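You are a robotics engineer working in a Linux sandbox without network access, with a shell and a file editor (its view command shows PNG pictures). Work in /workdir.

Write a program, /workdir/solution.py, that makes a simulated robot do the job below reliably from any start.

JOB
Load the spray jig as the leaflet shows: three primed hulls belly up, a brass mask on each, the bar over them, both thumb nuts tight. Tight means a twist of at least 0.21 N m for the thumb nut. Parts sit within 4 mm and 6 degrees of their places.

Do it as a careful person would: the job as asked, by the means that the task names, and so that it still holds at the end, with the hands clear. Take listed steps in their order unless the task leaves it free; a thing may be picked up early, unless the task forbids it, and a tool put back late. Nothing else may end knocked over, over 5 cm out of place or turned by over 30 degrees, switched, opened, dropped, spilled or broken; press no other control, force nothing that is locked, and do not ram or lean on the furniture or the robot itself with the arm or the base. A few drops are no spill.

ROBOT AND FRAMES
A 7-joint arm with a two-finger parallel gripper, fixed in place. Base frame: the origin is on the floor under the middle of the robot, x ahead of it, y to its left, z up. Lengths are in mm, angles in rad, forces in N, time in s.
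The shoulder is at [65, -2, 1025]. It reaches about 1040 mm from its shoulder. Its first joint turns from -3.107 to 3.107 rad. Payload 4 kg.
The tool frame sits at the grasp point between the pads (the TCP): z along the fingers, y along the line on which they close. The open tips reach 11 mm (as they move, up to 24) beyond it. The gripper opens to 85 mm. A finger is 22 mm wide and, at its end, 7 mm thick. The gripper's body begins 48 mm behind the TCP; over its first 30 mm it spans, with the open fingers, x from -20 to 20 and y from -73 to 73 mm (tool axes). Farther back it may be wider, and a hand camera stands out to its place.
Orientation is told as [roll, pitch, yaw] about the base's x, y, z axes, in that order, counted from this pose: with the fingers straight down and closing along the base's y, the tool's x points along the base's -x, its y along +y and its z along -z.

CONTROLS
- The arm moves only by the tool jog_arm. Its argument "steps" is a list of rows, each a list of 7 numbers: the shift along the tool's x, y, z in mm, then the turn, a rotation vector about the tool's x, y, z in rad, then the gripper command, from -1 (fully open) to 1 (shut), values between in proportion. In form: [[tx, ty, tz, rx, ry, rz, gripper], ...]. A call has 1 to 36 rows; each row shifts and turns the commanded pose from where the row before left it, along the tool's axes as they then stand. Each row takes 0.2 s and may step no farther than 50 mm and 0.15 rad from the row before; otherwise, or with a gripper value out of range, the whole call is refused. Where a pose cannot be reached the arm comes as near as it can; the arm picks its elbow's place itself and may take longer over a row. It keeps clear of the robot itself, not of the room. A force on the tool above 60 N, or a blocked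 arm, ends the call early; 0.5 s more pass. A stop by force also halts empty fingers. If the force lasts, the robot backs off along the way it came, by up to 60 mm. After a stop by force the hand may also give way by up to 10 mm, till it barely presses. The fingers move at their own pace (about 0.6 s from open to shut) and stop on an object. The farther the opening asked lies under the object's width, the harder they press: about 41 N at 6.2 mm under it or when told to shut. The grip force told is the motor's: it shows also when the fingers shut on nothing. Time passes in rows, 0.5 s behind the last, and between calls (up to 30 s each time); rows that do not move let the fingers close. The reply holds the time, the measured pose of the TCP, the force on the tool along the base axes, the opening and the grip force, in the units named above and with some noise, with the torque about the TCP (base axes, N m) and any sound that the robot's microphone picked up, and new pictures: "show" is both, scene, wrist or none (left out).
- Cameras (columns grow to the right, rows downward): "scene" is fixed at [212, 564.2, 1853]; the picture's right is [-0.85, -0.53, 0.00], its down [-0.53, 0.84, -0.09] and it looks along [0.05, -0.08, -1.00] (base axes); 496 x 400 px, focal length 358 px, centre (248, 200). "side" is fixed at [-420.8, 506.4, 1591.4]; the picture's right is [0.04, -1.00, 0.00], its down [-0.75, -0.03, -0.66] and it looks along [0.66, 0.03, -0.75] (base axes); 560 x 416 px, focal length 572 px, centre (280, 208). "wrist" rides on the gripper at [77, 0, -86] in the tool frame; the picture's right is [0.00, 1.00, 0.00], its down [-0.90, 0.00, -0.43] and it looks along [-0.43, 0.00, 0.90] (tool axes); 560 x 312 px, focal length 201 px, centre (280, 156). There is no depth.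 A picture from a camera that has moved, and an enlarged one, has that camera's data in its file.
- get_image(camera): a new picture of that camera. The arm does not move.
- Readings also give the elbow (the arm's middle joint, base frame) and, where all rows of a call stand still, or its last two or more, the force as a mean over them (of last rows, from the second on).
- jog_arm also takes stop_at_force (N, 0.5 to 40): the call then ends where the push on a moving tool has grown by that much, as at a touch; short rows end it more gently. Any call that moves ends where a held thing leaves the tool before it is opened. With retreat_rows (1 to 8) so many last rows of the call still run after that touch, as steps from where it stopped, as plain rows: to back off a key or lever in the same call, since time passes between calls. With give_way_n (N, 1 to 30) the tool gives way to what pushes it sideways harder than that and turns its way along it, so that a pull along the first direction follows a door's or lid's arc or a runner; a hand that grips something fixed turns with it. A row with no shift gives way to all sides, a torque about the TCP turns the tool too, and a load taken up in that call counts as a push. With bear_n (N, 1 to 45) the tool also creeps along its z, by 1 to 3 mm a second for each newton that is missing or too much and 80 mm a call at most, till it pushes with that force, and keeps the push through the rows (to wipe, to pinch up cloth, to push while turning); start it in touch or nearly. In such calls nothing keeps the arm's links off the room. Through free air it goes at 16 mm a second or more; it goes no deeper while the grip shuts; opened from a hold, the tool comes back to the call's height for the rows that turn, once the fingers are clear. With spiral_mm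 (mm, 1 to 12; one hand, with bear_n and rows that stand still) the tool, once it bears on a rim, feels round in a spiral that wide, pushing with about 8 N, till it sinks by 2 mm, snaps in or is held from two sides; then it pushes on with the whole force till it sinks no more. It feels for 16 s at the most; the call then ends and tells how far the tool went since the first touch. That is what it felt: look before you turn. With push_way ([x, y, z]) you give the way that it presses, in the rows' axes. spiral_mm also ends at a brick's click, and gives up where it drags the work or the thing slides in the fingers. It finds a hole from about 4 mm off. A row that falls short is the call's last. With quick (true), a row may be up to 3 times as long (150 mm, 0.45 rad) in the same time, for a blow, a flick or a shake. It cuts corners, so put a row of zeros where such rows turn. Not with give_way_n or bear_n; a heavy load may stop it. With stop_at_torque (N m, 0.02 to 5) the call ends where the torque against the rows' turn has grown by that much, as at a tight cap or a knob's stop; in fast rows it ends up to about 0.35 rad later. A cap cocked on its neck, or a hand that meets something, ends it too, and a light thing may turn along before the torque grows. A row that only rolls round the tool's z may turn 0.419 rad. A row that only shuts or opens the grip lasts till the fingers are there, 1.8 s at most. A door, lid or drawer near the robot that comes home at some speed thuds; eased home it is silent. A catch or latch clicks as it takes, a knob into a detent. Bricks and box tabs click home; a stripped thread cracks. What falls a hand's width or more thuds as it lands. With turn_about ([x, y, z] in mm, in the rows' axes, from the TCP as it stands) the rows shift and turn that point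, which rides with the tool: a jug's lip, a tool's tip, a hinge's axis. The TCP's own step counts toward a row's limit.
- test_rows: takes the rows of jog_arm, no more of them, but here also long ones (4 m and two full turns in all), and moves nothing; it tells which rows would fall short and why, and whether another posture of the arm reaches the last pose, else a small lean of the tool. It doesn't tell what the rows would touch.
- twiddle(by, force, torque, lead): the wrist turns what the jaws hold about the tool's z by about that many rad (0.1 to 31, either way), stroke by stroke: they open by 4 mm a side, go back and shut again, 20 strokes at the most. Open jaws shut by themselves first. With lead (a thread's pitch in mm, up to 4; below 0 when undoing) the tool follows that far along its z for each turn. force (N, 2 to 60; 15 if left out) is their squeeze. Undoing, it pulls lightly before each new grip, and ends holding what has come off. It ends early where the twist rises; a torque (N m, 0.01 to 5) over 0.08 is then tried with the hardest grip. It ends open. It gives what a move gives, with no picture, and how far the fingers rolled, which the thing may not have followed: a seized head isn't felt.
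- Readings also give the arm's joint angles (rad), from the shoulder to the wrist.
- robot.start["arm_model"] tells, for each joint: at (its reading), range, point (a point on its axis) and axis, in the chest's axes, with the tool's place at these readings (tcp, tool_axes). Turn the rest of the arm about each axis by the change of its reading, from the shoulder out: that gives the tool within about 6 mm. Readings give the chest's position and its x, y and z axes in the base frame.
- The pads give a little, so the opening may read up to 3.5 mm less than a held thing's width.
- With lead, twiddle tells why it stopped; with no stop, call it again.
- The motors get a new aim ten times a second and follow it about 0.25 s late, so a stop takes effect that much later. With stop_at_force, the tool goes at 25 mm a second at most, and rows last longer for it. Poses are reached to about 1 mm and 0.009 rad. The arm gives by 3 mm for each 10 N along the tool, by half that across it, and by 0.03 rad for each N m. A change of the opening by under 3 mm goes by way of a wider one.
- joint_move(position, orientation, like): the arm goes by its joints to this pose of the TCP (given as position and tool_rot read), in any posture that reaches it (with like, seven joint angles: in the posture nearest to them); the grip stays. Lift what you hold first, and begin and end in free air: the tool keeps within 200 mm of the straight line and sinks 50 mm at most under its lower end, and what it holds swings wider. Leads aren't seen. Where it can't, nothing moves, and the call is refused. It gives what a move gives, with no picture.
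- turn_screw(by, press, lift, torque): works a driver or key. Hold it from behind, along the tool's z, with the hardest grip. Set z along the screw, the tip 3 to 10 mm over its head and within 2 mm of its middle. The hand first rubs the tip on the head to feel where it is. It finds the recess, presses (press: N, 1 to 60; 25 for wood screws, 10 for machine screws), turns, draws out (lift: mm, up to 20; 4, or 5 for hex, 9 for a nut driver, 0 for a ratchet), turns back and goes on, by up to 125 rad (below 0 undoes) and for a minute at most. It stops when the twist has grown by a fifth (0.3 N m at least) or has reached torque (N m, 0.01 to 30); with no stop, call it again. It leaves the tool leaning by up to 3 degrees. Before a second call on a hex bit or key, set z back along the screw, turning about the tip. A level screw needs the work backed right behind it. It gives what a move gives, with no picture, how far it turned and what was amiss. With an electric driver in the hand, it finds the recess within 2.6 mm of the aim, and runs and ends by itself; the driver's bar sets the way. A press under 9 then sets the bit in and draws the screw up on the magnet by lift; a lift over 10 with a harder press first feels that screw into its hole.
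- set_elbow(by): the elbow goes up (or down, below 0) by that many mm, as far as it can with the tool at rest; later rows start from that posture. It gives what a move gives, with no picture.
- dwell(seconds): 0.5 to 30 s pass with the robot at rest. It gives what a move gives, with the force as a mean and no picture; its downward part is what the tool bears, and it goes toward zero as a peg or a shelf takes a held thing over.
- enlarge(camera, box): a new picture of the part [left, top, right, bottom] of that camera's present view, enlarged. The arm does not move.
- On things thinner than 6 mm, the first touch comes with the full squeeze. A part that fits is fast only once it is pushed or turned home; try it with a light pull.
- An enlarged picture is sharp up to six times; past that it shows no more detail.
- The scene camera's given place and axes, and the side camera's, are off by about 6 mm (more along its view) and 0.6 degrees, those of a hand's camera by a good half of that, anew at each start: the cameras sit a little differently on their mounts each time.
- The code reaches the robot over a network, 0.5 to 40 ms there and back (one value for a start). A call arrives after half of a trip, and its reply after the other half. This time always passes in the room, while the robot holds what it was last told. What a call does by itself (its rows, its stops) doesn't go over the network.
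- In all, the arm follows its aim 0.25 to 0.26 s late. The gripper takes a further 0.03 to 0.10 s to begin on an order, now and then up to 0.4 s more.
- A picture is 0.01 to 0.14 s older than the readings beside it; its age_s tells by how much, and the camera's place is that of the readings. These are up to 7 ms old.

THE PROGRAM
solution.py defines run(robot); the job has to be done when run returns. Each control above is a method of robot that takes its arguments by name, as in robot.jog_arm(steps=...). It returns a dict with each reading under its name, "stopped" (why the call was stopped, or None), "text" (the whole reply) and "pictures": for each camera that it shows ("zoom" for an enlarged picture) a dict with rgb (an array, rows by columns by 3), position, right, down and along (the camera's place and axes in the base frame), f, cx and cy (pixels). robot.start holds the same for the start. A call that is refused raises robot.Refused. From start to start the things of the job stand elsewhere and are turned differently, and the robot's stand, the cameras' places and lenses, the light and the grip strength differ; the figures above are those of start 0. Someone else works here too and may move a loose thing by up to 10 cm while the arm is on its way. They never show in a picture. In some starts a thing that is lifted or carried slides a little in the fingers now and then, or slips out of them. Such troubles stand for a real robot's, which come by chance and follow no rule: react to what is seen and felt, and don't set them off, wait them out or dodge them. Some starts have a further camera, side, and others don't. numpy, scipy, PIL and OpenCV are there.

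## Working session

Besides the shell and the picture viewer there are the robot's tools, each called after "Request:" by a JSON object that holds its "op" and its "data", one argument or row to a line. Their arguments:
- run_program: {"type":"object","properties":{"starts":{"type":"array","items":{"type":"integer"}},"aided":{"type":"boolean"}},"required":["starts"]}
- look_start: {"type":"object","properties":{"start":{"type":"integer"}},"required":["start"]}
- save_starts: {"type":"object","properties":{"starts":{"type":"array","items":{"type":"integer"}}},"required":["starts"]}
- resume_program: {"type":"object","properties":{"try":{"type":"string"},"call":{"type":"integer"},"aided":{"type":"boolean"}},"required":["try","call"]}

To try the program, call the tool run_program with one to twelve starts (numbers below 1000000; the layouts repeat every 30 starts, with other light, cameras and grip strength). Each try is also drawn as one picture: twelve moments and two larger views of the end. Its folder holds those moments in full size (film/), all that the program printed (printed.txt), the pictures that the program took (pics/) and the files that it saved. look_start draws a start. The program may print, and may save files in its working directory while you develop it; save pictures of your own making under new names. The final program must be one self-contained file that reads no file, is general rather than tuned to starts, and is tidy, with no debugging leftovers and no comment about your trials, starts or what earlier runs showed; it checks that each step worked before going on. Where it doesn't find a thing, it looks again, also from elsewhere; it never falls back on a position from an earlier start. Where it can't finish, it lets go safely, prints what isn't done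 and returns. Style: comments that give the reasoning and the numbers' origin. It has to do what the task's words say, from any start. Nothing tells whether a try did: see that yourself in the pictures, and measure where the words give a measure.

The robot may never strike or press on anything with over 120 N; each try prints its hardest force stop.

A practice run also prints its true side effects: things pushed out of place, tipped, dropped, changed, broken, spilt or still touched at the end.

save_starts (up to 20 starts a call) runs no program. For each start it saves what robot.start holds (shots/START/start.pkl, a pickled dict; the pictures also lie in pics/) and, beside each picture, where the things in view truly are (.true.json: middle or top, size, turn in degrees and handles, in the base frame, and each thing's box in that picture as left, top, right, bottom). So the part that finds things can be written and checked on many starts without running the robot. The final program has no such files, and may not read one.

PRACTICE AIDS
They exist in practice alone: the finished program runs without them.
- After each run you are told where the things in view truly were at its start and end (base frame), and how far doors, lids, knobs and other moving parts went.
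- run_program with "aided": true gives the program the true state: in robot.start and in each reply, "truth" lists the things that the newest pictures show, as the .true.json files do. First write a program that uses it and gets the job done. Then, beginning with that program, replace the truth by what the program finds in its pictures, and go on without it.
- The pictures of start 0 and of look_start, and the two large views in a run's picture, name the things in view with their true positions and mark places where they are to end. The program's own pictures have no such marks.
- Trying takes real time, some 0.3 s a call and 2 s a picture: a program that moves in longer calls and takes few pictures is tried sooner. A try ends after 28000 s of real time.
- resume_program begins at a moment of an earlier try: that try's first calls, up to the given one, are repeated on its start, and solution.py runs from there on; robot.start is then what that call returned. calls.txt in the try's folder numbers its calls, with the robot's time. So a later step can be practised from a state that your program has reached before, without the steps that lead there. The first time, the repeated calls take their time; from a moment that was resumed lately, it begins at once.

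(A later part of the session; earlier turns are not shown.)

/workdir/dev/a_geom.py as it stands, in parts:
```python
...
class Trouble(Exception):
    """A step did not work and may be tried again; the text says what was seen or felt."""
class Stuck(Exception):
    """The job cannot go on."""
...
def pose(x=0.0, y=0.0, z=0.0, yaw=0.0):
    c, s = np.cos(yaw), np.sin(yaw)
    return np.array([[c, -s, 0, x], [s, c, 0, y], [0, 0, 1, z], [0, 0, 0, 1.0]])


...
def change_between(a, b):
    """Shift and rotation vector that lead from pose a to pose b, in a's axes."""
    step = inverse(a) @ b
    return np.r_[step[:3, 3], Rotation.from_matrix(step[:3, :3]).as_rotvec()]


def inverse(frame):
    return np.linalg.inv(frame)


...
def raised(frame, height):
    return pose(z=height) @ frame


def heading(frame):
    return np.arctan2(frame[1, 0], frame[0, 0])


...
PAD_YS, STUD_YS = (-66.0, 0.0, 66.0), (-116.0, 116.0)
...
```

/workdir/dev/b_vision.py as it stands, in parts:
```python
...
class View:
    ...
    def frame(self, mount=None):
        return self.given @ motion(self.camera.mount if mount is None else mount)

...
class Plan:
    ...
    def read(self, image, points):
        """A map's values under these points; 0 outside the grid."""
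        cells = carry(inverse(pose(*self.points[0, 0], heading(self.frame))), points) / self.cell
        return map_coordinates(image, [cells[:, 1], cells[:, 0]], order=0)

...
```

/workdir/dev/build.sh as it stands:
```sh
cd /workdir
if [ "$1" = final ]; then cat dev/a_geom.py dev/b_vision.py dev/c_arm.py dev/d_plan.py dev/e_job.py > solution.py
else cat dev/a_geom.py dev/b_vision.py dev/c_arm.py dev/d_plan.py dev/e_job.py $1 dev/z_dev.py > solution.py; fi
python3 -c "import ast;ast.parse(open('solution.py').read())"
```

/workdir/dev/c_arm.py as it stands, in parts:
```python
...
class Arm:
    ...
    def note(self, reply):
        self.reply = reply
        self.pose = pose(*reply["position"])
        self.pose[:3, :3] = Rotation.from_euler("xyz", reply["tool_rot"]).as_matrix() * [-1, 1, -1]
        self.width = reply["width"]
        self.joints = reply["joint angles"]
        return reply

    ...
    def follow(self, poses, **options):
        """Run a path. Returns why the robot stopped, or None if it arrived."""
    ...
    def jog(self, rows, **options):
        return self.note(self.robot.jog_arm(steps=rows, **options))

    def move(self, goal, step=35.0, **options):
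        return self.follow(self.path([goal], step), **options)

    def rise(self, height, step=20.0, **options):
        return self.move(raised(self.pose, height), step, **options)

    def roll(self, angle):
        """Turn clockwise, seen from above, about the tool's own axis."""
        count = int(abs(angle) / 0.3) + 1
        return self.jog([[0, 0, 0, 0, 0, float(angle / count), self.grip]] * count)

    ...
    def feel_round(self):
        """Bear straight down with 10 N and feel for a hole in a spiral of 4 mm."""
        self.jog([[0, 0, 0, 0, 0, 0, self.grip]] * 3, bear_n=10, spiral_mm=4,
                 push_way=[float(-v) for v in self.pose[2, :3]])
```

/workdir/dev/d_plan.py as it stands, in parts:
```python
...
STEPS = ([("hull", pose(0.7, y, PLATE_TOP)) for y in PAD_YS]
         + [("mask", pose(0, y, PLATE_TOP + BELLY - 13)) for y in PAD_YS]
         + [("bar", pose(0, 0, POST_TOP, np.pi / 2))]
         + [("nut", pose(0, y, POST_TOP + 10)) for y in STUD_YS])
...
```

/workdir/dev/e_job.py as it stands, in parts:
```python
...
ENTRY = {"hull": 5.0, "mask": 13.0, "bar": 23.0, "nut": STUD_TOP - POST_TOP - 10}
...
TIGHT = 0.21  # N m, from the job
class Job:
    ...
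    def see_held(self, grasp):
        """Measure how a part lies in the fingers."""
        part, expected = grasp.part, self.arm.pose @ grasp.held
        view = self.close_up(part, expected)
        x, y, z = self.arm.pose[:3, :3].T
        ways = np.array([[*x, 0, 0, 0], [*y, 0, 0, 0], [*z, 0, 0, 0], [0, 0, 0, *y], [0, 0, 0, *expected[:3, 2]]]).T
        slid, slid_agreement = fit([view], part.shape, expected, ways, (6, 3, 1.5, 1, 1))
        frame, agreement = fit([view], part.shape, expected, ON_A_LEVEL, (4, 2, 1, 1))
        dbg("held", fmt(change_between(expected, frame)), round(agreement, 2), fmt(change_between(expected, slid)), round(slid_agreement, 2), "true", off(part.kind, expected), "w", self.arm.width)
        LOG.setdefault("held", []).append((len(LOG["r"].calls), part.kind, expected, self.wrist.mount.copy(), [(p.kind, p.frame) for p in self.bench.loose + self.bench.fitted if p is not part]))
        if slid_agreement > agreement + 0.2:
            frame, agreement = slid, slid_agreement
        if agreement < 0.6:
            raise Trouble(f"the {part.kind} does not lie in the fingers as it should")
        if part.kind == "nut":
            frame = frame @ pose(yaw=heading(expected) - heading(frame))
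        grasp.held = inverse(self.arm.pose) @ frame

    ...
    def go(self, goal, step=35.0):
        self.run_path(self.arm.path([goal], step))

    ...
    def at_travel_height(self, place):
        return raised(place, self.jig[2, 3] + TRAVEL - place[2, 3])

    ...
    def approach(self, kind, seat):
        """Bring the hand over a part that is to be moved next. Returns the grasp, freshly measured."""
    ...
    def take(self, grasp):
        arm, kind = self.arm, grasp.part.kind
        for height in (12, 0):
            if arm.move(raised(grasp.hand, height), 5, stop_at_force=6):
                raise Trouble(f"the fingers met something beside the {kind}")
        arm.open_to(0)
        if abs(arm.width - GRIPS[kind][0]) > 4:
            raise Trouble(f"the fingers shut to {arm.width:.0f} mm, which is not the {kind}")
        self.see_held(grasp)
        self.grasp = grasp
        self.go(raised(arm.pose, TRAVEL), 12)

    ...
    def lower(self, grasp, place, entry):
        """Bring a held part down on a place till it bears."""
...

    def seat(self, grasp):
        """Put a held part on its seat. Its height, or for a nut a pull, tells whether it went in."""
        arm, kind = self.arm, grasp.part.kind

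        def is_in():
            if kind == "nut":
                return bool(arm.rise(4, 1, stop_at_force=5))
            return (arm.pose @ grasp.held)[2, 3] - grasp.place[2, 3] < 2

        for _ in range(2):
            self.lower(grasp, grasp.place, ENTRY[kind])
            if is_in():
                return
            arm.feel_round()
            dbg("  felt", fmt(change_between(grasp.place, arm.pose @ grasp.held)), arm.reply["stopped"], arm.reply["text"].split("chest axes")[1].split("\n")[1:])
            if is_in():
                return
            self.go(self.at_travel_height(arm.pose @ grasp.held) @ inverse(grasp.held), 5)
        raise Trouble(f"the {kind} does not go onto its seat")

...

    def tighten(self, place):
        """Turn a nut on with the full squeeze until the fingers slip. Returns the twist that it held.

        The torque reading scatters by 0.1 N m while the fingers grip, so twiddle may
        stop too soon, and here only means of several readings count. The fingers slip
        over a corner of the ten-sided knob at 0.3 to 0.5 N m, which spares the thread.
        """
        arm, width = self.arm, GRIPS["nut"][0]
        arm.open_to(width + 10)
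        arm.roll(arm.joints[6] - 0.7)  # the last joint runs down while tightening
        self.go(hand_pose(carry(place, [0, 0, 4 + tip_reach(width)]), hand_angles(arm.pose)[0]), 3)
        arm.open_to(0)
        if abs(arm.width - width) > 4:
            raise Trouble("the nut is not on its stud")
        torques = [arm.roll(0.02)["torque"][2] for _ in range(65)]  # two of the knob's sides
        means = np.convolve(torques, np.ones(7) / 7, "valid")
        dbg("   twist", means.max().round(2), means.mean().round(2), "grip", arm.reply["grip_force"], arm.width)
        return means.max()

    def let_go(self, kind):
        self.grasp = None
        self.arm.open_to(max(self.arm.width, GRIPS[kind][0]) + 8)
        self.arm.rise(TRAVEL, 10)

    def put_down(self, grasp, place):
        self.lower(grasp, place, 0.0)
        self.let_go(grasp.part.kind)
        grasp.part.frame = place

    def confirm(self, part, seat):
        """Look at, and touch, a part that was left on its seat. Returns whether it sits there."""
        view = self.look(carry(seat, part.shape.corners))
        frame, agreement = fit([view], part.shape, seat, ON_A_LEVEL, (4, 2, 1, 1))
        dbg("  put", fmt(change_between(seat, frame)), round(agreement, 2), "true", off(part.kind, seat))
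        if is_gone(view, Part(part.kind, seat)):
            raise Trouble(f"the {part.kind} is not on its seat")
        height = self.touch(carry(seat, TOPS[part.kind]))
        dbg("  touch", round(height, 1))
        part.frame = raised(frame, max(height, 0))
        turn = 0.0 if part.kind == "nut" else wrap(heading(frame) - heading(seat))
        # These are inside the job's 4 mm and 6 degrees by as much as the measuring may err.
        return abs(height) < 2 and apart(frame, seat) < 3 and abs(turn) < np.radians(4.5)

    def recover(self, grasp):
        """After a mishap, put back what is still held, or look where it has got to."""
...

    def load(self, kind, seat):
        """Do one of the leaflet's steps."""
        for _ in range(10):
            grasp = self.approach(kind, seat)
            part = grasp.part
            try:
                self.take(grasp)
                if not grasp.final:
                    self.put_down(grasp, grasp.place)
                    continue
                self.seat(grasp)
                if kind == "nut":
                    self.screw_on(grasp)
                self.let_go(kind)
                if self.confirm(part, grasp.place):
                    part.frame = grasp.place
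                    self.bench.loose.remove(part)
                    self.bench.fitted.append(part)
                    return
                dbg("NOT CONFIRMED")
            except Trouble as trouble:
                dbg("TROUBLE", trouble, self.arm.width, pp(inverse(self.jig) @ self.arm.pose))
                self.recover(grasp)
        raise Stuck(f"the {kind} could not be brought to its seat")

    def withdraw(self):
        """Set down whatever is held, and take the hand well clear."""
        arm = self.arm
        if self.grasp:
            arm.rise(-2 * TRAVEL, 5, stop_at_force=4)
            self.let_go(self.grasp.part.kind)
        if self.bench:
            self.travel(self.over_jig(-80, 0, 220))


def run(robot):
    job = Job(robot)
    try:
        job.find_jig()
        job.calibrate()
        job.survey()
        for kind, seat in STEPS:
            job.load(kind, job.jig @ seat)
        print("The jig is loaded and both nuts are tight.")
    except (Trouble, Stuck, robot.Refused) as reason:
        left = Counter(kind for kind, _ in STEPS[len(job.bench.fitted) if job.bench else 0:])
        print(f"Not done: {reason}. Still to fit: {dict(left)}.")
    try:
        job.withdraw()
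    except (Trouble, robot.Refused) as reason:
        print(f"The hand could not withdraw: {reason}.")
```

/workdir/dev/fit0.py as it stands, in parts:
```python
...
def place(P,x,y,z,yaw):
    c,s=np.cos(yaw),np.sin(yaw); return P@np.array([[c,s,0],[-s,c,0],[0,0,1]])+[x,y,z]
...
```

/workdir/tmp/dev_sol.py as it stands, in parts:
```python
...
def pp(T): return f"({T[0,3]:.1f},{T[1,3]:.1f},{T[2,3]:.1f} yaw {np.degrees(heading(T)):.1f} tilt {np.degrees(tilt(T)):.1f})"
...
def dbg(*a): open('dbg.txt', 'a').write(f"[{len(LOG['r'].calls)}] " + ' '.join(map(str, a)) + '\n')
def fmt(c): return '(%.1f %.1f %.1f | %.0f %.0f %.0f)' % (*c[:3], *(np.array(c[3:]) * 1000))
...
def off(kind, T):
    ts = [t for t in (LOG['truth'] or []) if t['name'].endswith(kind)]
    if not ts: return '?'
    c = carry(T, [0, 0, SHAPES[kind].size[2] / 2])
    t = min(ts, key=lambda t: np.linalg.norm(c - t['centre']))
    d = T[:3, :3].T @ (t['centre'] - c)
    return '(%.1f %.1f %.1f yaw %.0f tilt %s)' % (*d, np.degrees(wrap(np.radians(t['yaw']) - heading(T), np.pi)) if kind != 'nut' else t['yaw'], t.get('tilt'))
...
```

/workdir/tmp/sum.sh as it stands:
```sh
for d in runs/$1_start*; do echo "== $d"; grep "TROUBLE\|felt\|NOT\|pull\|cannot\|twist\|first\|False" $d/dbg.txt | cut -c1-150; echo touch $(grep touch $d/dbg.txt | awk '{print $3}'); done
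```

```bash
cd /workdir && sel(){ awk -v a=$2 -v b=$3 '{n=substr($1,2)+0} n>=a&&n<=b' runs/$1/dbg.txt | grep -v stock | cut -c1-150; echo; }; sel 020_start15 116 175; sel 020_start8 178 228; sel 020_start7 97 102; sel 020_start7 188 204; sel 020_start6 165 180;  sel 020_start3 180 196; sel 020_start1 380 402;  sel 020_start7 388 400
```

```text
[116] plan hull D662 lean 0.0 cost 0.8 True
[120] measure hull 0/0 0.99 1.27
[125] held (0.4 0.4 0.0 | 0 -0 -7) 0.98 (0.7 0.3 -0.2 | -0 -25 -5) 0.97 true (0.4 -0.2 -1.0 yaw -0 tilt 1) w 41.5
[130] held (0.9 0.4 -0.0 | -0 0 -13) 0.85 (1.1 -0.1 -1.7 | 0 -49 1) 0.93 true (-0.2 -0.3 -3.4 yaw -0 tilt 4) w 40.6
[135]   down (-0.1 0.6 5.6 | 2 2 -6) stopped in row 5: the force on the tool changed by as much a
[136]   felt (1.6 0.5 2.1 | -13 47 -6) stopped in row 3: it sank and bears again, or is held from two sides; the commanded pose is now the measured on
[141] held (-0.5 0.3 0.0 | 0 0 4) 0.92 (0.0 -0.2 -2.0 | 1 -65 17) 0.94 true (-1.5 -0.4 -2.4 yaw 1 tilt 3) w 41.2
[146]   down (-0.8 0.5 3.7 | 2 2 -6) stopped in row 4: the force on the tool changed by as much a
[147]   felt (-0.7 0.6 2.1 | 5 5 -5) stopped in row 3: it sank and bears again, or is held from two sides; the commanded pose is now the measured one 
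[148] TROUBLE the hull does not go onto its seat 41.2 (12.7,66.0,100.0 yaw 0.8 tilt 179.5)
[152] held (0.4 -0.3 -0.0 | 0 0 5) 0.93 (0.5 -0.5 -1.1 | 0 -29 12) 0.96 true (-0.9 -0.7 -2.2 yaw 1 tilt 1) w 40.9
[154]   down (-0.5 0.6 2.0 | -2 7 3) stopped in row 4: the force on the tool changed by as much a
[156] plan hull D663 lean 0.0 cost 0.8 True
[160] measure hull 0/0 0.99 1.29
[165] held (0.3 -0.0 -0.0 | 0 0 7) 0.97 (0.7 -0.0 0.2 | -0 -16 8) 0.98 true (0.3 -0.6 -0.4 yaw 1 tilt 0) w 41.3
[170] held (0.6 0.5 -0.0 | -0 -0 -0) 0.98 (0.7 0.5 -0.3 | -0 -11 -0) 0.95 true (-0.2 -0.6 -0.8 yaw 0 tilt 0) w 41.3
[172]   down (0.4 -0.0 0.4 | 2 2 -0) stopped in row 7: the force on the tool changed by as much a
[175]   put (-0.5 -0.2 0.0 | 0 0 -1) 0.99 true (-0.5 -1.0 -0.2 yaw 0 tilt 0)

[178]   touch -0.7
[178] plan mask D731 lean 0.1 cost 2.3 True
[182] measure mask 0/0 0.75 
[187] held (0.8 -0.0 0.0 | -0 0 10) 0.95 (-0.0 0.2 -4.1 | -55 44 23) 0.95 true (-0.2 0.2 -0.1 yaw 1 tilt 0) w 12.3
[192] held (-0.1 -0.7 0.0 | 0 0 13) 0.96 (-0.6 -0.3 -2.3 | -28 23 15) 0.93 true (-0.8 0.3 -0.8 yaw 0 tilt 0) w 12.3
[195]   down (-0.7 -0.0 4.3 | 2 -1 -2) stopped in row 9: the force on the tool changed by as much a
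[196]   felt (-0.1 4.2 -1.8 | -13 -12 66) None []
[199]   put (-3.0 1.7 0.0 | -0 -0 23) 0.73 true (-3.0 1.5 -0.7 yaw 0 tilt 0)
[204]   touch -0.7
[204] NOT CONFIRMED
[204] plan mask D619 lean 0.0 cost 1.7 True
[208] measure mask 1/-0 0.71 
[213] held (0.8 -2.7 -0.0 | 0 -0 8) 0.57 (0.1 -1.3 -2.1 | 3 -0 7) 1.0 true (0.0 -1.7 -1.8 yaw 0 tilt 0) w 11.9
[218] held (-0.4 0.5 -0.0 | -0 0 0) 0.96 (-0.4 0.4 0.2 | 5 -1 1) 0.97 true (-0.8 -0.2 0.8 yaw 0 tilt 0) w 11.9
[223]   down (-0.3 -0.5 3.5 | -5 3 4) stopped in row 9: the force on the tool changed by as much a
[224]   felt (1.1 -1.6 -2.0 | 8 4 -27) None []
[227]   put (1.6 -0.4 0.0 | -0 -0 -2) 0.85 true (1.2 0.0 -0.7 yaw 0 tilt 0)

[97] measure hull 1/0 0.84 1.0
[102] held (3.3 -0.5 0.0 | -0 -0 5) 0.57 (4.4 -1.4 -7.4 | -3 -436 52) 0.52 true (1.8 -0.2 2.4 yaw 1 tilt 1) w 41.4
[102] TROUBLE the hull does not lie in the fingers as it should 41.4 (166.0,276.0,25.3 yaw -19.1 tilt 134.4)

[189] held (0.1 -1.1 -0.0 | 0 -0 5) 0.76 (0.7 0.1 -1.8 | 5 0 4) 1.0 true (0.3 0.7 -2.4 yaw -0 tilt 0) w 12.0
[194] held (-1.3 -0.0 -0.0 | 0 -0 -17) 0.75 (-1.5 -0.4 0.5 | -16 -0 -18) 0.76 true (-0.9 0.6 0.6 yaw -1 tilt 0) w 12.0
[199]   down (-0.7 0.7 3.8 | 1 0 -1) stopped in row 9: the force on the tool changed by as much a
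[200]   felt (0.1 -2.0 -1.2 | -10 -2 16) None []
[203]   put (0.4 -0.7 0.0 | 0 0 -1) 0.86 true (1.5 -0.7 -0.7 yaw -0 tilt 0)

[168] held (0.7 -1.2 -0.0 | 0 0 3) 0.78 (0.2 -0.1 -1.6 | 1 -0 4) 0.99 true (-0.1 -0.4 -1.0 yaw 1 tilt 0) w 12.0
[173] held (-0.5 0.8 -0.0 | 0 0 2) 0.98 (-0.5 0.7 -0.2 | -18 0 2) 0.97 true (-0.5 0.0 0.7 yaw -0 tilt 0) w 12.0
[175]   down (0.2 -0.6 3.5 | -1 -2 1) stopped in row 9: the force on the tool changed by as much a
[176]   felt (0.7 -1.5 -1.7 | 0 -5 -24) None []
[179]   put (0.5 -0.6 0.0 | 0 0 -2) 0.87 true (1.0 -0.1 -0.8 yaw -0 tilt 0)

[181] held (0.5 -1.9 0.0 | -0 0 4) 1.0 (0.6 -3.1 -0.7 | -69 1 5) 0.94 true (0.5 -2.5 0.0 yaw -0 tilt 0) w 11.9
[186] held (0.1 -0.6 0.0 | -0 -0 -1) 1.0 (0.2 -0.3 -0.7 | -13 0 -1) 0.99 true (0.3 -0.3 -0.7 yaw 0 tilt 0) w 11.9
[191]   down (-0.6 -1.2 3.9 | -5 2 -3) stopped in row 10: the force on the tool changed by as much 
[192]   felt (1.3 0.9 -0.9 | -3 5 -7) None []
[195]   put (1.3 0.4 0.0 | 0 0 3) 0.77 true (1.4 1.0 -0.5 yaw 0 tilt 0)

[381] held (-0.6 -0.2 0.0 | 0 0 -90) 0.99 (-0.5 -0.2 -0.1 | -2 -13 18) 0.99 true (-0.4 -0.0 -0.4 yaw -22 tilt 1) w 28.3
[386] held (1.1 0.8 0.0 | -1 0 190) 0.99 (1.0 0.8 -0.5 | -4 -26 -17) 0.99 true (1.2 -0.0 0.1 yaw 145 tilt 1) w 28.3
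[389]   down (-0.2 -0.1 8.2 | 1 -0 4) stopped in row 5: the force on the tool changed by as much a
[391]   felt (-0.1 0.2 8.4 | -27 14 2) stopped in row 3: it sank and bears again, or is held from two sides; the commanded pose is now the measured on
[397] held (-0.1 0.2 0.0 | -1 -1 244) 0.97 (-0.1 0.2 -0.5 | -4 -28 15) 0.99 true (0.1 -0.9 -0.7 yaw 145 tilt 0) w 28.3
[401]   down (-0.3 -0.2 8.1 | 3 4 -3) stopped in row 4: the force on the tool changed by as much a

[390] held (0.2 0.0 0.0 | 0 0 -46) 0.99 (0.8 -0.7 0.8 | -19 -14 -76) 0.99 true (-0.4 0.7 0.3 yaw 28 tilt 0) w 27.8
[395] held (-1.4 0.6 0.0 | -1 -0 -348) 0.97 (-1.1 0.3 0.1 | -20 -17 -42) 0.97 true (-0.7 -0.2 0.0 yaw 164 tilt 0) w 27.8
[397]   down (-0.3 0.1 7.5 | -1 -0 2) stopped in row 5: the force on the tool changed by as much a
[399]   felt (-0.7 0.2 7.5 | -4 12 -0) None []
```

```bash
cd /workdir && python3 - <<'E'
s=open('dev/c_arm.py').read()
s=s.replace('''        """Bear straight down with 10 N and feel for a hole in a spiral of 4 mm."""
        self.jog([[0, 0, 0, 0, 0, 0, self.grip]] * 3, bear_n=10, spiral_mm=4,''','''        """Bear straight down and feel for a way in, in a spiral as wide as the aim may be off."""
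        self.jog([[0, 0, 0, 0, 0, 0, self.grip]] * 3, bear_n=10, spiral_mm=2.5,''')
open('dev/c_arm.py','w').write(s)

s=open('dev/e_job.py').read()
s=s.replace('''        self.see_held(grasp)
        self.grasp = grasp
''','''        # Closing may have shifted and turned the part, but it still stands on the same level.
        closed = arm.pose @ grasp.held
        grasp.held = inverse(arm.pose) @ pose(*closed[:2, 3], grasp.part.frame[2, 3], heading(closed))
        self.see_held(grasp)
        self.grasp = grasp
''')
s=s.replace("        if agreement < 0.6:\n            raise Trouble(f\"the {part.kind} does not lie","        if agreement < 0.5:\n            raise Trouble(f\"the {part.kind} does not lie")
a=s.index("    def seat(self, grasp):"); b=s.index("    def tighten(self")
s=s[:a]+'''    def insert(self, grasp):
        """Put a held part on its seat; the height at which it bears tells whether it went in."""
        arm, kind = self.arm, grasp.part.kind

        def height():
            return (arm.pose @ grasp.held)[2, 3] - grasp.place[2, 3]

        for _ in range(2):
            self.lower(grasp, grasp.place, ENTRY[kind])
            if height() > 2:
                arm.feel_round()
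                dbg("  felt", fmt(change_between(grasp.place, arm.pose @ grasp.held)), str(arm.reply["stopped"])[:50])
                if height() <= 2:  # the spiral may have carried it along its seat
                    arm.move(raised(grasp.place, height() + 1) @ inverse(grasp.held), 1, stop_at_force=8)
                    dbg("  back", fmt(change_between(grasp.place, arm.pose @ grasp.held)), str(arm.reply["stopped"])[:50])
                    return
                self.go(self.at_travel_height(arm.pose @ grasp.held) @ inverse(grasp.held), 5)
            else:
                return
        raise Trouble(f"the {kind} does not go onto its seat")

    def start_thread(self, grasp):
        """Press a nut on its stud and give it a long first turn; a light pull tells if it caught."""
        arm, axis = self.arm, pose(*grasp.place[:3, 3])
        for _ in range(3):
            self.lower(grasp, grasp.place, ENTRY["nut"])
            turns = np.arange(0, min(arm.joints[6] + 2.6, 4.6), 0.14)
            arm.follow([axis @ pose(yaw=-turn) @ inverse(axis) @ arm.pose for turn in turns], bear_n=4)
            dbg("first turn", round(turns[-1], 1), arm.reply["stopped"], arm.reply["ft_force"], fmt(change_between(grasp.place, arm.pose @ grasp.held)))
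            if arm.rise(6, 1, stop_at_force=9):
                dbg("  caught", arm.reply["ft_force"], arm.pose[2, 3])
                return
            dbg("NOT CAUGHT")
            self.go(self.at_travel_height(arm.pose @ grasp.held) @ inverse(grasp.held), 5)
        raise Trouble("the nut does not catch on its stud")

    def screw_on(self, grasp):
        self.start_thread(grasp)
        # About 7 mm of a 1.25 mm thread are left, and a call turns some 16 rad.
        for _ in range(5):
            reply = self.arm.note(self.robot.twiddle(by=20, force=15, torque=0.3, lead=1.25))
            if reply["stopped"]:
                break
        self.grasp = None
        if not any(self.tighten(grasp.place) > TIGHT for _ in range(3)):
            raise Stuck(f"a nut does not hold {TIGHT} N m")

'''+s[b:]
s=s.replace('''        """Turn a nut on with the full squeeze until the fingers slip. Returns the twist that it held.

        The torque reading scatters by 0.1 N m while the fingers grip, so twiddle may
        stop too soon, and here only means of several readings count. The fingers slip
        over a corner of the ten-sided knob at 0.3 to 0.5 N m, which spares the thread.
        """''','''        """Turn a nut on with the full squeeze. Returns the twist that it held.

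        The torque reading scatters by 0.1 N m while the fingers grip, so twiddle may
        stop too soon; here only means of eight readings count. The turn ends at 0.38 N m,
        four times their scatter above what is asked. A weak grip slips over the knob's
        corners at about 0.3 N m instead, and is given two of its ten sides to get there.
        """''')
s=s.replace('''        torques = [arm.roll(0.02)["torque"][2] for _ in range(65)]  # two of the knob's sides
        means = np.convolve(torques, np.ones(7) / 7, "valid")
        dbg("   twist", means.max().round(2), means.mean().round(2), "grip", arm.reply["grip_force"], arm.width)
        return means.max()
''','''        torques, most = [], 0.0
        while most < 0.38 and len(torques) < 65:
            torques.append(arm.roll(0.02)["torque"][2])
            most = max(most, sum(torques[-8:]) / 8)
        dbg("   twist", round(most, 2), len(torques), "grip", arm.reply["grip_force"], arm.width)
        return most
''')
a=s.index("    def load(self, kind, seat):"); b=s.index("    def withdraw(self")
s=s[:a]+'''    def next_seat(self):
        fitted = self.bench.fitted
        kind, seat = STEPS[len(fitted)]
        seat = self.jig @ seat
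        if kind == "mask":
            # It has less play between the tracks (0.7 mm) than the hull has on its pad.
            change = change_between(seat, fitted[-len(PAD_YS)].frame)
            seat = seat @ pose(y=change[1], yaw=change[5])
        return kind, seat

    def load_next(self):
        """Do the next of the leaflet's steps."""
        kind, seat = self.next_seat()
        for _ in range(10):
            grasp = None
            try:
                grasp = self.approach(kind, seat)
                self.take(grasp)
                if not grasp.final:
                    self.put_down(grasp, grasp.place)
                    continue
                if kind == "nut":
                    self.screw_on(grasp)
                else:
                    self.insert(grasp)
                self.let_go(kind)
                if self.confirm(grasp.part, grasp.place):
                    self.bench.loose.remove(grasp.part)
                    self.bench.fitted.append(grasp.part)
                    return
                dbg("NOT CONFIRMED")
            except Trouble as trouble:
                dbg("TROUBLE", trouble, self.arm.width, pp(inverse(self.jig) @ self.arm.pose))
                if grasp:
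                    self.recover(grasp)
                else:
                    self.withdraw()
        raise Stuck(f"the {kind} could not be brought to its seat")

'''+s[b:]
s=s.replace('''        for kind, seat in STEPS:
            job.load(kind, job.jig @ seat)
''','''        while len(job.bench.fitted) < len(STEPS):
            job.load_next()
''')
s=s.replace("        part.frame = raised(frame, max(height, 0))\n","        part.frame = raised(frame, height if height > 2 else 0)\n")
open('dev/e_job.py','w').write(s)
E
sed -i 's/\\|first\\|False/\\|back/' tmp/sum.sh; sh dev/build.sh
```

```text
(no output)
```

Request:
{"op": "run_program", "data": {
  "starts": [9,10,11,12,13,17,18,19],
  "aided": true
}}

```text
start 9: the program ran to its end; ended at 909 s after 327 calls; force stops 0; side effects: none; picture: runs/021_start9/film.png
truly, at the start (base frame, mm): primed hull middle [149.0, 528.0, 749.0], turned -5.0 degrees; brass belly mask middle [594.0, 147.0, 761.0], turned 171.0 degrees; primed hull middle [213.0, 606.0, 749.0], turned -55.0 degrees; brass belly mask middle [585.0, 279.0, 761.0], turned -113.0 degrees; primed hull middle [278.0, 753.0, 749.0], turned 102.0 degrees; brass belly mask middle [825.0, 294.0, 761.0], turned 144.0 degrees; clamp bar middle [288.0, 330.0, 745.0], turned -46.0 degrees; thumb nut middle [252.0, 495.0, 749.0], turned 142.0 degrees; thumb nut middle [522.0, 202.0, 749.0], turned -160.0 degrees; side slide middle [33.0, 681.0, 750.0], turned -40.0 degrees; hull core insert middle [-4.0, 767.0, 756.0], turned 129.0 degrees; side slide middle [129.0, 777.0, 750.0], turned -49.0 degrees
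truly, at the end (base frame, mm): primed hull middle [471.0, 349.0, 761.0], turned 45.0 degrees; brass belly mask middle [425.0, 397.0, 774.0], turned -135.0 degrees; primed hull middle [425.0, 396.0, 761.0], turned 45.0 degrees; brass belly mask middle [471.0, 350.0, 774.0], turned -135.0 degrees; primed hull middle [378.0, 443.0, 761.0], turned 45.0 degrees; brass belly mask middle [378.0, 443.0, 774.0], turned -135.0 degrees; clamp bar middle [424.0, 397.0, 778.0], turned -45.0 degrees; thumb nut middle [342.0, 478.0, 792.0], turned -130.0 degrees; thumb nut middle [506.0, 314.0, 792.0], turned -60.0 degrees; spray jig leaflet middle [579.0, 542.0, 873.0], turned -46.0 degrees
The jig is loaded and both nuts are tight.
cpu 91

start 10: the program ran to its end; ended at 942 s after 390 calls; force stops 0; side effects: none; picture: runs/021_start10/film.png
truly, at the start (base frame, mm): primed hull middle [71.0, 638.0, 749.0], turned 82.0 degrees; brass belly mask middle [501.0, 162.0, 761.0], turned -55.0 degrees; primed hull middle [146.0, 507.0, 749.0], turned -30.0 degrees; brass belly mask middle [631.0, 147.0, 761.0], turned -120.0 degrees; primed hull middle [256.0, 762.0, 749.0], turned 62.0 degrees; brass belly mask middle [524.0, 237.0, 761.0], turned 145.0 degrees; clamp bar middle [273.0, 304.0, 745.0], turned -48.0 degrees; thumb nut middle [341.0, 525.0, 749.0], turned -93.0 degrees; thumb nut middle [418.0, 216.0, 749.0], turned -135.0 degrees; side slide middle [-38.0, 681.0, 750.0], turned -40.0 degrees; side slide middle [58.0, 777.0, 750.0], turned -49.0 degrees; hull core insert middle [-74.0, 767.0, 756.0], turned 129.0 degrees
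truly, at the end (base frame, mm): primed hull middle [400.0, 350.0, 761.0], turned 45.0 degrees; brass belly mask middle [400.0, 350.0, 774.0], turned 45.0 degrees; primed hull middle [353.0, 396.0, 761.0], turned 45.0 degrees; brass belly mask middle [307.0, 443.0, 774.0], turned 45.0 degrees; primed hull middle [307.0, 443.0, 761.0], turned 45.0 degrees; brass belly mask middle [353.0, 396.0, 774.0], turned -135.0 degrees; clamp bar middle [354.0, 396.0, 778.0], turned -45.0 degrees; thumb nut middle [272.0, 478.0, 792.0], turned -137.0 degrees; thumb nut middle [436.0, 314.0, 792.0], turned -40.0 degrees; spray jig leaflet middle [516.0, 541.0, 873.0], turned -45.0 degrees
The jig is loaded and both nuts are tight.
cpu 88

start 11: the program ran to its end; ended at 577 s after 298 calls; force stops 0; side effects: none; picture: runs/021_start11/film.png
truly, at the start (base frame, mm): primed hull middle [149.0, 685.0, 749.0], turned -3.0 degrees; brass belly mask middle [609.0, 376.0, 761.0], turned 69.0 degrees; primed hull middle [242.0, 547.0, 749.0], turned -27.0 degrees; brass belly mask middle [685.0, 286.0, 761.0], turned -57.0 degrees; primed hull middle [243.0, 771.0, 749.0], turned -93.0 degrees; brass belly mask middle [749.0, 363.0, 761.0], turned -120.0 degrees; clamp bar middle [458.0, 357.0, 745.0], turned -39.0 degrees; thumb nut middle [314.0, 619.0, 749.0], turned 147.0 degrees; thumb nut middle [576.0, 504.0, 749.0], turned -91.0 degrees
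truly, at the end (base frame, mm): primed hull middle [506.0, 455.0, 761.0], turned 45.0 degrees; brass belly mask middle [460.0, 502.0, 774.0], turned -135.0 degrees; primed hull middle [460.0, 502.0, 761.0], turned 45.0 degrees; brass belly mask middle [506.0, 455.0, 774.0], turned 45.0 degrees; primed hull middle [413.0, 549.0, 761.0], turned 45.0 degrees; brass belly mask middle [413.0, 549.0, 774.0], turned 46.0 degrees; clamp bar middle [460.0, 502.0, 778.0], turned 135.0 degrees; thumb nut middle [542.0, 420.0, 799.0], turned -47.0 degrees; thumb nut middle [576.0, 504.0, 749.0], turned -91.0 degrees; spray jig leaflet middle [611.0, 653.0, 873.0], turned -45.0 degrees
Not done: stopped in row 4: the held thing left the tool; the commanded pose is now the measured one. Still to fit: {'nut': 2}.
cpu 92

start 12: the program ran to its end; ended at 521 s after 294 calls; force stops 0; side effects: none; picture: runs/021_start12/film.png
truly, at the start (base frame, mm): primed hull middle [444.0, 327.0, 749.0], turned -45.0 degrees; brass belly mask middle [782.0, 22.0, 761.0], turned 49.0 degrees; primed hull middle [501.0, 588.0, 749.0], turned 55.0 degrees; brass belly mask middle [839.0, -66.0, 761.0], turned 132.0 degrees; primed hull middle [508.0, 473.0, 749.0], turned 23.0 degrees; brass belly mask middle [891.0, 45.0, 761.0], turned -139.0 degrees; clamp bar middle [512.0, 126.0, 745.0], turned -40.0 degrees; thumb nut middle [386.0, 479.0, 749.0], turned 117.0 degrees; thumb nut middle [696.0, 23.0, 749.0], turned 125.0 degrees; side slide middle [245.0, 469.0, 750.0], turned -40.0 degrees; hull core insert middle [209.0, 555.0, 756.0], turned 129.0 degrees; side slide middle [341.0, 564.0, 750.0], turned -49.0 degrees; brass gate block middle [290.0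, 636.0, 753.0], turned -35.0 degrees; mould bolster middle [103.0, 711.0, 762.0], turned -45.0 degrees
truly, at the end (base frame, mm): primed hull middle [637.0, 185.0, 761.0], turned 45.0 degrees; brass belly mask middle [683.0, 137.0, 774.0], turned 46.0 degrees; primed hull middle [590.0, 230.0, 761.0], turned 45.0 degrees; brass belly mask middle [636.0, 184.0, 774.0], turned 45.0 degrees; primed hull middle [684.0, 138.0, 761.0], turned 46.0 degrees; brass belly mask middle [589.0, 230.0, 774.0], turned -135.0 degrees; clamp bar middle [636.0, 184.0, 778.0], turned -45.0 degrees; thumb nut middle [718.0, 102.0, 799.0], turned -25.0 degrees; thumb nut middle [696.0, 23.0, 749.0], turned 125.0 degrees; spray jig leaflet middle [783.0, 293.0, 873.0], turned -48.0 degrees
Not done: stopped in row 7: the arm was blocked; the commanded pose is now the measured one. Still to fit: {'nut': 2}.
cpu 78

start 13: the program ran to its end; ended at 753 s after 329 calls; force stops 0; side effects: none; picture: runs/021_start13/film.png
truly, at the start (base frame, mm): primed hull middle [109.0, 571.0, 749.0], turned 8.0 degrees; brass belly mask middle [743.0, 180.0, 761.0], turned -164.0 degrees; primed hull middle [281.0, 596.0, 749.0], turned -44.0 degrees; brass belly mask middle [605.0, 150.0, 761.0], turned -11.0 degrees; primed hull middle [353.0, 749.0, 749.0], turned 110.0 degrees; brass belly mask middle [611.0, 262.0, 761.0], turned -36.0 degrees; clamp bar middle [356.0, 296.0, 745.0], turned -64.0 degrees; thumb nut middle [205.0, 451.0, 749.0], turned 119.0 degrees; thumb nut middle [551.0, 242.0, 749.0], turned -176.0 degrees; side slide middle [33.0, 681.0, 750.0], turned -40.0 degrees
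truly, at the end (base frame, mm): primed hull middle [471.0, 349.0, 761.0], turned 45.0 degrees; brass belly mask middle [378.0, 443.0, 774.0], turned 45.0 degrees; primed hull middle [425.0, 397.0, 761.0], turned 45.0 degrees; brass belly mask middle [425.0, 396.0, 774.0], turned 45.0 degrees; primed hull middle [378.0, 443.0, 761.0], turned 45.0 degrees; brass belly mask middle [471.0, 350.0, 774.0], turned -135.0 degrees; clamp bar middle [425.0, 396.0, 778.0], turned -45.0 degrees; thumb nut middle [342.0, 478.0, 799.0], turned -14.0 degrees; thumb nut middle [506.0, 314.0, 792.0], turned -60.0 degrees; spray jig leaflet middle [577.0, 546.0, 873.0], turned -45.0 degrees
Not done: no further nut was found. Still to fit: {'nut': 1}.
cpu 96

start 17: the program ran to its end; ended at 6 s after 2 calls; force stops 0; side effects: none; picture: runs/021_start17/film.png
truly, at the start (base frame, mm): primed hull middle [229.0, 455.0, 749.0], turned 117.0 degrees; brass belly mask middle [549.0, 166.0, 761.0], turned 52.0 degrees; primed hull middle [151.0, 624.0, 749.0], turned 88.0 degrees; brass belly mask middle [497.0, 286.0, 761.0], turned 22.0 degrees; primed hull middle [289.0, 705.0, 749.0], turned 103.0 degrees; brass belly mask middle [695.0, 273.0, 761.0], turned 87.0 degrees; clamp bar middle [351.0, 292.0, 745.0], turned -48.0 degrees; thumb nut middle [283.0, 536.0, 749.0], turned -90.0 degrees; thumb nut middle [598.0, 112.0, 749.0], turned -154.0 degrees; side slide middle [33.0, 681.0, 750.0], turned -40.0 degrees
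truly, at the end (base frame, mm): primed hull middle [229.0, 455.0, 749.0], turned 117.0 degrees; brass belly mask middle [549.0, 166.0, 761.0], turned 52.0 degrees; primed hull middle [151.0, 624.0, 749.0], turned 88.0 degrees; brass belly mask middle [497.0, 286.0, 761.0], turned 22.0 degrees; primed hull middle [289.0, 705.0, 749.0], turned 103.0 degrees; brass belly mask middle [695.0, 273.0, 761.0], turned 87.0 degrees; clamp bar middle [351.0, 292.0, 745.0], turned -48.0 degrees; thumb nut middle [283.0, 536.0, 749.0], turned -90.0 degrees; thumb nut middle [598.0, 112.0, 749.0], turned -154.0 degrees; side slide middle [33.0, 681.0, 750.0], turned -40.0 degrees
Not done: stopped in row 2: the arm was blocked (arm near the robot's body); the commanded pose is now the measured one. Still to fit: {'hull': 3, 'mask': 3, 'bar': 1, 'nut': 2}.
cpu 4

start 18: the program ran to its end; ended at 327 s after 193 calls; force stops 0; side effects: none; picture: runs/021_start18/film.png
truly, at the start (base frame, mm): primed hull middle [303.0, 672.0, 749.0], turned 44.0 degrees; brass belly mask middle [714.0, 334.0, 761.0], turned 118.0 degrees; primed hull middle [214.0, 609.0, 749.0], turned 121.0 degrees; brass belly mask middle [530.0, 296.0, 761.0], turned 46.0 degrees; primed hull middle [294.0, 822.0, 749.0], turned 33.0 degrees; brass belly mask middle [623.0, 456.0, 761.0], turned 140.0 degrees; clamp bar middle [375.0, 405.0, 745.0], turned 142.0 degrees; thumb nut middle [141.0, 765.0, 749.0], turned -61.0 degrees; thumb nut middle [583.0, 269.0, 749.0], turned -115.0 degrees
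truly, at the end (base frame, mm): primed hull middle [460.0, 503.0, 761.0], turned 45.0 degrees; brass belly mask middle [714.0, 334.0, 761.0], turned 118.0 degrees; primed hull middle [507.0, 456.0, 761.0], turned 45.0 degrees; brass belly mask middle [530.0, 296.0, 761.0], turned 46.0 degrees; primed hull middle [279.0, 874.0, 749.0], turned -1.0 degrees; brass belly mask middle [623.0, 456.0, 761.0], turned 140.0 degrees; clamp bar middle [375.0, 405.0, 745.0], turned 142.0 degrees; thumb nut middle [141.0, 765.0, 749.0], turned -61.0 degrees; thumb nut middle [583.0, 269.0, 749.0], turned -115.0 degrees; spray jig leaflet middle [611.0, 653.0, 873.0], turned -45.0 degrees
Not done: the hull is out of the hand's reach. Still to fit: {'hull': 1, 'mask': 3, 'bar': 1, 'nut': 2}.
cpu 95

start 19: the program ran to its end; ended at 1495 s after 767 calls; force stops 0; side effects: none; picture: runs/021_start19/film.png
truly, at the start (base frame, mm): primed hull middle [119.0, 645.0, 749.0], turned -158.0 degrees; brass belly mask middle [544.0, 415.0, 761.0], turned -60.0 degrees; primed hull middle [237.0, 716.0, 749.0], turned 151.0 degrees; brass belly mask middle [504.0, 265.0, 761.0], turned 72.0 degrees; primed hull middle [294.0, 854.0, 749.0], turned 6.0 degrees; brass belly mask middle [657.0, 375.0, 761.0], turned 62.0 degrees; clamp bar middle [251.0, 499.0, 745.0], turned -51.0 degrees; thumb nut middle [348.0, 338.0, 749.0], turned -170.0 degrees; thumb nut middle [453.0, 356.0, 749.0], turned -15.0 degrees
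truly, at the end (base frame, mm): primed hull middle [400.0, 491.0, 761.0], turned 45.0 degrees; brass belly mask middle [400.0, 491.0, 774.0], turned 45.0 degrees; primed hull middle [354.0, 538.0, 761.0], turned 45.0 degrees; brass belly mask middle [353.0, 538.0, 774.0], turned -135.0 degrees; primed hull middle [308.0, 585.0, 761.0], turned 45.0 degrees; brass belly mask middle [307.0, 584.0, 774.0], turned -135.0 degrees; clamp bar middle [353.0, 538.0, 778.0], turned -45.0 degrees; thumb nut middle [436.0, 455.0, 796.0], turned 55.0 degrees; thumb nut middle [456.0, 362.0, 749.0], turned -11.0 degrees; spray jig leaflet middle [543.0, 654.0, 873.0], turned -46.0 degrees
Not done: the nut could not be brought to its seat. Still to fit: {'nut': 2}.
cpu 137
```

```bash
cd /workdir && sh tmp/sum.sh 021
```

```text
== runs/021_start10
[281]    twist 0.38 47 grip 26.5 28.0
[380]    twist 0.35 65 grip 26.1 27.6
touch -0.7 -0.5 -0.5 -0.5 -0.5 -0.5 0.2 0.1 0.3
== runs/021_start11
[140] TROUBLE stopped in row 9: the held thing left the tool; the commanded pose is now the measured one 0.0 (7.5,-312.0,119.8 yaw -13.1 tilt 179.7)
[261]   felt (-0.8 0.1 1.6 | 14 10 -27) None
[262]   back (-0.5 -0.2 1.6 | 7 1 -6) None
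[290] NOT CAUGHT
[291] TROUBLE the arm fell short 27.8 (-0.7,-117.6,79.4 yaw -132.6 tilt 178.8)
touch -0.7 -0.6 -0.6 -0.6 -0.5 -0.4 -0.1
== runs/021_start12
[189] TROUBLE the fingers shut to 0 mm, which is not the mask 0.0 (76.8,-272.2,49.7 yaw -50.1 tilt 157.0)
[286] NOT CAUGHT
[287] TROUBLE the arm fell short 28.5 (2.0,-116.2,78.4 yaw -173.3 tilt 179.9)
touch -0.7 -0.5 -0.5 -0.6 -0.6 -0.5 0.0
== runs/021_start13
[254]    twist 0.4 9 grip 38.8 27.9
[280] NOT CAUGHT
[281] TROUBLE stopped in row 9: the held thing left the tool; the commanded pose is now the measured one 0.1 (0.0,116.1,111.0 yaw -104.2 tilt 179.3)
touch -0.3 -0.3 -0.3 -0.2 -0.2 -0.2 0.3 0.2
== runs/021_start17
touch
== runs/021_start18
[93] TROUBLE the fingers shut to 0 mm, which is not the hull 0.0 (88.6,346.8,27.5 yaw -12.1 tilt 145.6)
[99] pull
[107] pull
[115] pull
[123] pull
[131] pull
[139] pull
[147] pull
[155] pull
[163] pull
[171] pull
[179] pull
[187] pull
touch -0.8 -0.8
== runs/021_start19
[69] TROUBLE the fingers shut to 0 mm, which is not the hull 0.0 (49.0,192.3,28.2 yaw 106.6 tilt 157.1)
[188]   felt (-1.0 0.9 -1.3 | -0 5 11) stopped in row 3: it sank and bears again, or is h
[189]   back (-1.2 -0.1 -1.3 | -0 5 2) None
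[242]   felt (-0.3 -0.5 -2.3 | -4 2 0) None
[243]   back (-0.0 -0.2 -2.3 | -2 -0 11) None
[299] NOT CAUGHT
[300] TROUBLE stopped in row 9: the held thing left the tool; the commanded pose is now the measured one 0.0 (-0.4,-115.2,110.6 yaw -116.0 tilt 179.7)
[327] NOT CAUGHT
[339] NOT CAUGHT
[349] NOT CAUGHT
[350] TROUBLE the nut does not catch on its stud 28.3 (0.4,-116.3,102.4 yaw -120.0 tilt 179.9)
[381] NOT CAUGHT
[393] NOT CAUGHT
[405] NOT CAUGHT
[406] TROUBLE the nut does not catch on its stud 28.5 (-0.2,-116.1,105.2 yaw -119.7 tilt 179.8)
[436] NOT CAUGHT
[445] NOT CAUGHT
[454] NOT CAUGHT
[455] TROUBLE the nut does not catch on its stud 28.2 (-1.9,-117.5,105.5 yaw -120.1 tilt 179.3)
[482] NOT CAUGHT
[491] NOT CAUGHT
[503] NOT CAUGHT
[504] TROUBLE the nut does not catch on its stud 28.1 (-2.2,-115.1,103.0 yaw -120.0 tilt 180.0)
[534] NOT CAUGHT
[543] NOT CAUGHT
[553] NOT CAUGHT
[554] TROUBLE the nut does not catch on its stud 28.2 (0.2,-117.0,105.9 yaw -120.0 tilt 179.6)
[583] NOT CAUGHT
[594] NOT CAUGHT
[603] NOT CAUGHT
[604] TROUBLE the nut does not catch on its stud 28.2 (1.0,-114.6,102.4 yaw -119.6 tilt 179.6)
[633] NOT CAUGHT
[645] NOT CAUGHT
[657] NOT CAUGHT
[658] TROUBLE the nut does not catch on its stud 28.4 (-0.3,-115.9,105.7 yaw -119.8 tilt 179.1)
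[690] NOT CAUGHT
[699] NOT CAUGHT
[709] NOT CAUGHT
[710] TROUBLE the nut does not catch on its stud 28.3 (-1.2,-116.0,102.6 yaw -119.5 tilt 179.7)
[736] NOT CAUGHT
[746] NOT CAUGHT
[755] NOT CAUGHT
[756] TROUBLE the nut does not catch on its stud 28.2 (-1.0,-113.9,103.1 yaw -120.0 tilt 179.7)
touch -0.5 -0.6 -0.7 -0.6 -0.6 -0.6 0.2
== runs/021_start9
[272]    twist 0.41 7 grip 36.8 28.1
[317]    twist 0.38 12 grip 36.9 27.4
touch -0.7 -0.9 -0.8 -0.8 -1.0 -0.8 0.0 -0.2 0.1grep: runs/021_start17/dbg.txt: No such file or directory
grep: runs/021_start17/dbg.txt: No such file or directory
```

```bash
cd /workdir && cat > tmp/f.py <<'E'
import pickle,sys,numpy as np
start,calls=pickle.load(open(f'runs/{sys.argv[1]}/log.pkl','rb'))
for i in range(int(sys.argv[2]),int(sys.argv[3])+1):
    n,k,r=calls[i-1]
    if isinstance(r,dict) and 'position' in r: print(i,n,len(k.get('steps',[])),{a[-6:]:b for a,b in k.items() if a!='steps'},r['position'],r['ft_force'],r.get('mean force'),r['width'],round(r['joint angles'][6],2),(r['stopped'] or '')[:45])
E
python3 tmp/f.py 021_start11 288 293; python3 tmp/f.py 021_start13 278 281;  python3 tmp/f.py 021_start13 236 239; python3 tmp/f.py 021_start19 297 300; python3 tmp/f.py 020_start1 389 393; python3 tmp/f.py 020_start1 401 403; python3 tmp/f.py 020_start7 397 401; python3 tmp/f.py 021_start17 1 2; python3 -c "
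import pickle;s,c=pickle.load(open('runs/021_start17/log.pkl','rb'));print(s['position'],s['tool_rot'],s['joint angles'],s['elbow']);print(c[1][2]['joint angles'],c[1][2]['elbow'],c[1][1]['steps'][:2])"
```

```text
288 jog_arm 14 {'_force': 4} [540.6, 420.5, 819.9] [0.3, -0.5, -0.4] None 27.8 1.97 stopped in row 6: the force on the tool chang
289 jog_arm 35 {'bear_n': 4} [541.8, 419.0, 818.9] [-1.6, -2.6, 2.2] [-1.55, -3.82, 4.22] 27.8 -2.04 
290 jog_arm 10 {'_force': 9} [541.7, 419.1, 819.0] [0.5, -2.7, -6.8] [0.46, -2.95, -6.95] 27.8 -2.04 
291 jog_arm 9 {} [541.9, 419.3, 819.4] [11.8, 8.0, -20.9] [12.14, 8.03, -21.51] 27.8 -2.05 
293 jog_arm 32 {} [530.2, 418.7, 845.2] [-1.6, -0.1, -6.8] None 0.0 -2.0 stopped in row 4: the held thing left the too
278 jog_arm 14 {'_force': 4} [342.3, 478.0, 819.5] [1.1, 0.2, 0.5] None 27.8 1.63 stopped in row 5: the force on the tool chang
279 jog_arm 33 {'bear_n': 4} [342.4, 477.9, 818.5] [-0.2, 0.6, 4.7] [-0.04, 0.58, 3.88] 27.8 -1.86 
280 jog_arm 10 {'_force': 9} [342.4, 477.9, 818.5] [1.9, 3.6, -6.6] [2.33, 4.64, -6.23] 27.8 -1.86 
281 jog_arm 9 {} [342.9, 478.1, 850.7] [-0.5, 0.3, -0.2] [2.6, 3.02, -8.24] 0.1 -1.87 stopped in row 9: the held thing left the too
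236 jog_arm 14 {'_force': 4} [505.2, 314.2, 820.1] [1.5, -0.3, -0.6] None 27.7 1.88 stopped in row 6: the force on the tool chang
237 jog_arm 35 {'bear_n': 4} [506.1, 312.9, 819.0] [-0.1, 2.3, 3.6] [1.07, 2.11, 3.85] 27.7 -1.83 
238 jog_arm 10 {'_force': 9} [506.1, 312.9, 819.0] [0.4, 1.1, 0.3] [4.27, 3.78, -6.91] 27.7 -1.83 stopped in row 9: the force on the tool chang
239 twiddle 0 {'by': 20, 'force': 15, 'torque': 0.3, 'lead': 1.25} [505.9, 313.9, 817.4] [0.4, 0.2, -0.3] [-0.1, 0.04, -0.16] 41.6 -2.92 
297 jog_arm 14 {'_force': 4} [433.6, 455.9, 820.8] [0.2, -1.3, 1.1] None 27.7 1.88 stopped in row 4: the force on the tool chang
298 jog_arm 34 {'bear_n': 4} [436.2, 453.4, 818.3] [1.6, -1.0, 3.1] [0.76, -0.82, 4.16] 27.7 -1.84 
299 jog_arm 10 {'_force': 9} [436.1, 453.4, 818.3] [4.2, 2.3, -6.7] [4.14, 2.31, -6.38] 27.7 -1.84 
300 jog_arm 9 {} [434.5, 455.5, 850.6] [0.0, 0.2, 0.5] [8.55, 6.75, -16.95] 0.0 -1.85 stopped in row 9: the held thing left the too
389 jog_arm 14 {'_force': 4} [630.1, 246.1, 820.2] [-0.7, 0.2, -0.5] None 28.3 1.62 stopped in row 5: the force on the tool chang
390 jog_arm 8 {'_force': 5} [629.8, 245.8, 824.1] [0.2, -0.3, -0.1] [-0.01, -0.01, -0.06] 28.3 1.62 
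391 jog_arm 3 {'bear_n': 10, 'ral_mm': 4, 'sh_way': [1.0842021724855044e-19, 0.0019999986666669337, 0.9999980000006667]} [629.1, 245.4, 820.4] [0.6, 0.9, 0.6] [-0.23, -0.69, 7.19] 28.3 1.6 stopped in row 3: it sank and bears again, or
392 jog_arm 8 {'_force': 5} [628.9, 245.6, 824.3] [-0.3, -0.4, -1.0] [-0.27, -0.06, -0.28] 28.3 1.61 
393 jog_arm 7 {} [630.0, 246.1, 844.4] [-0.1, 1.1, -0.6] [-0.14, -0.21, -0.31] 28.3 1.62 
401 jog_arm 15 {'_force': 4} [630.2, 246.5, 820.1] [-0.4, 0.2, -0.1] None 28.3 1.62 stopped in row 4: the force on the tool chang
402 jog_arm 8 {'_force': 5} [630.5, 246.7, 820.2] [0.0, -0.2, 1.4] None 28.3 1.62 stopped in row 5: the force on the tool chang
403 jog_arm 33 {'bear_n': 4} [630.0, 246.6, 819.0] [0.8, 0.1, 4.8] [1.05, -0.27, 4.12] 28.3 -2.06 
397 jog_arm 14 {'_force': 4} [306.3, 584.1, 819.5] [0.9, -1.1, -0.1] None 27.8 1.49 stopped in row 5: the force on the tool chang
398 jog_arm 8 {'_force': 5} [307.3, 583.4, 823.0] [0.0, 0.6, 0.3] [-0.13, 0.05, -0.13] 27.8 1.49 
399 jog_arm 3 {'bear_n': 10, 'ral_mm': 4, 'sh_way': [0.0, 0.0019999986666669337, 0.9999980000006666]} [306.5, 584.0, 819.5] [3.5, 1.1, 5.9] [-0.03, -0.17, 7.59] 28.0 1.49 
400 jog_arm 8 {'_force': 5} [306.5, 583.9, 819.5] [1.4, 0.0, 1.5] None 28.0 1.48 stopped in row 3: the force on the tool chang
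401 jog_arm 32 {'bear_n': 4} [307.2, 584.1, 818.6] [-0.6, -1.0, 3.8] [-1.76, -1.95, 3.61] 28.0 -2.11 
1 jog_arm 1 {} [19.9, 375.8, 1067.3] [-0.7, -0.4, 0.3] [-0.27, 0.29, -0.07] 84.9 1.47 
2 jog_arm 25 {} [21.6, 376.1, 1067.8] [0.0, 0.8, -0.3] None 84.9 1.47 stopped in row 2: the arm was blocked (arm ne
[19.9, 375.8, 1067.3] [0.0, 0.0, 0.0] [1.672, 0.166, -0.002, 1.606, 0.0, 1.37, 1.468] [57.4, 71.4, 1439.4]
[1.733, 0.164, 0.08, 1.607, -0.017, 1.368, 1.47] [54.0, 68.7, 1439.7] [[-10.629709621968889, 1.4884414284773015, -2.5437500000000455, -0.001104595560010902, 0.01872830350093677, 0.11782007451981183, -1.0], [-10.331526892855539, 2.727655932240225, -2.7379360426061794, -0.003313398357033002, 0.01872830350093677, 0.11777865461335904, -1.0]]
```

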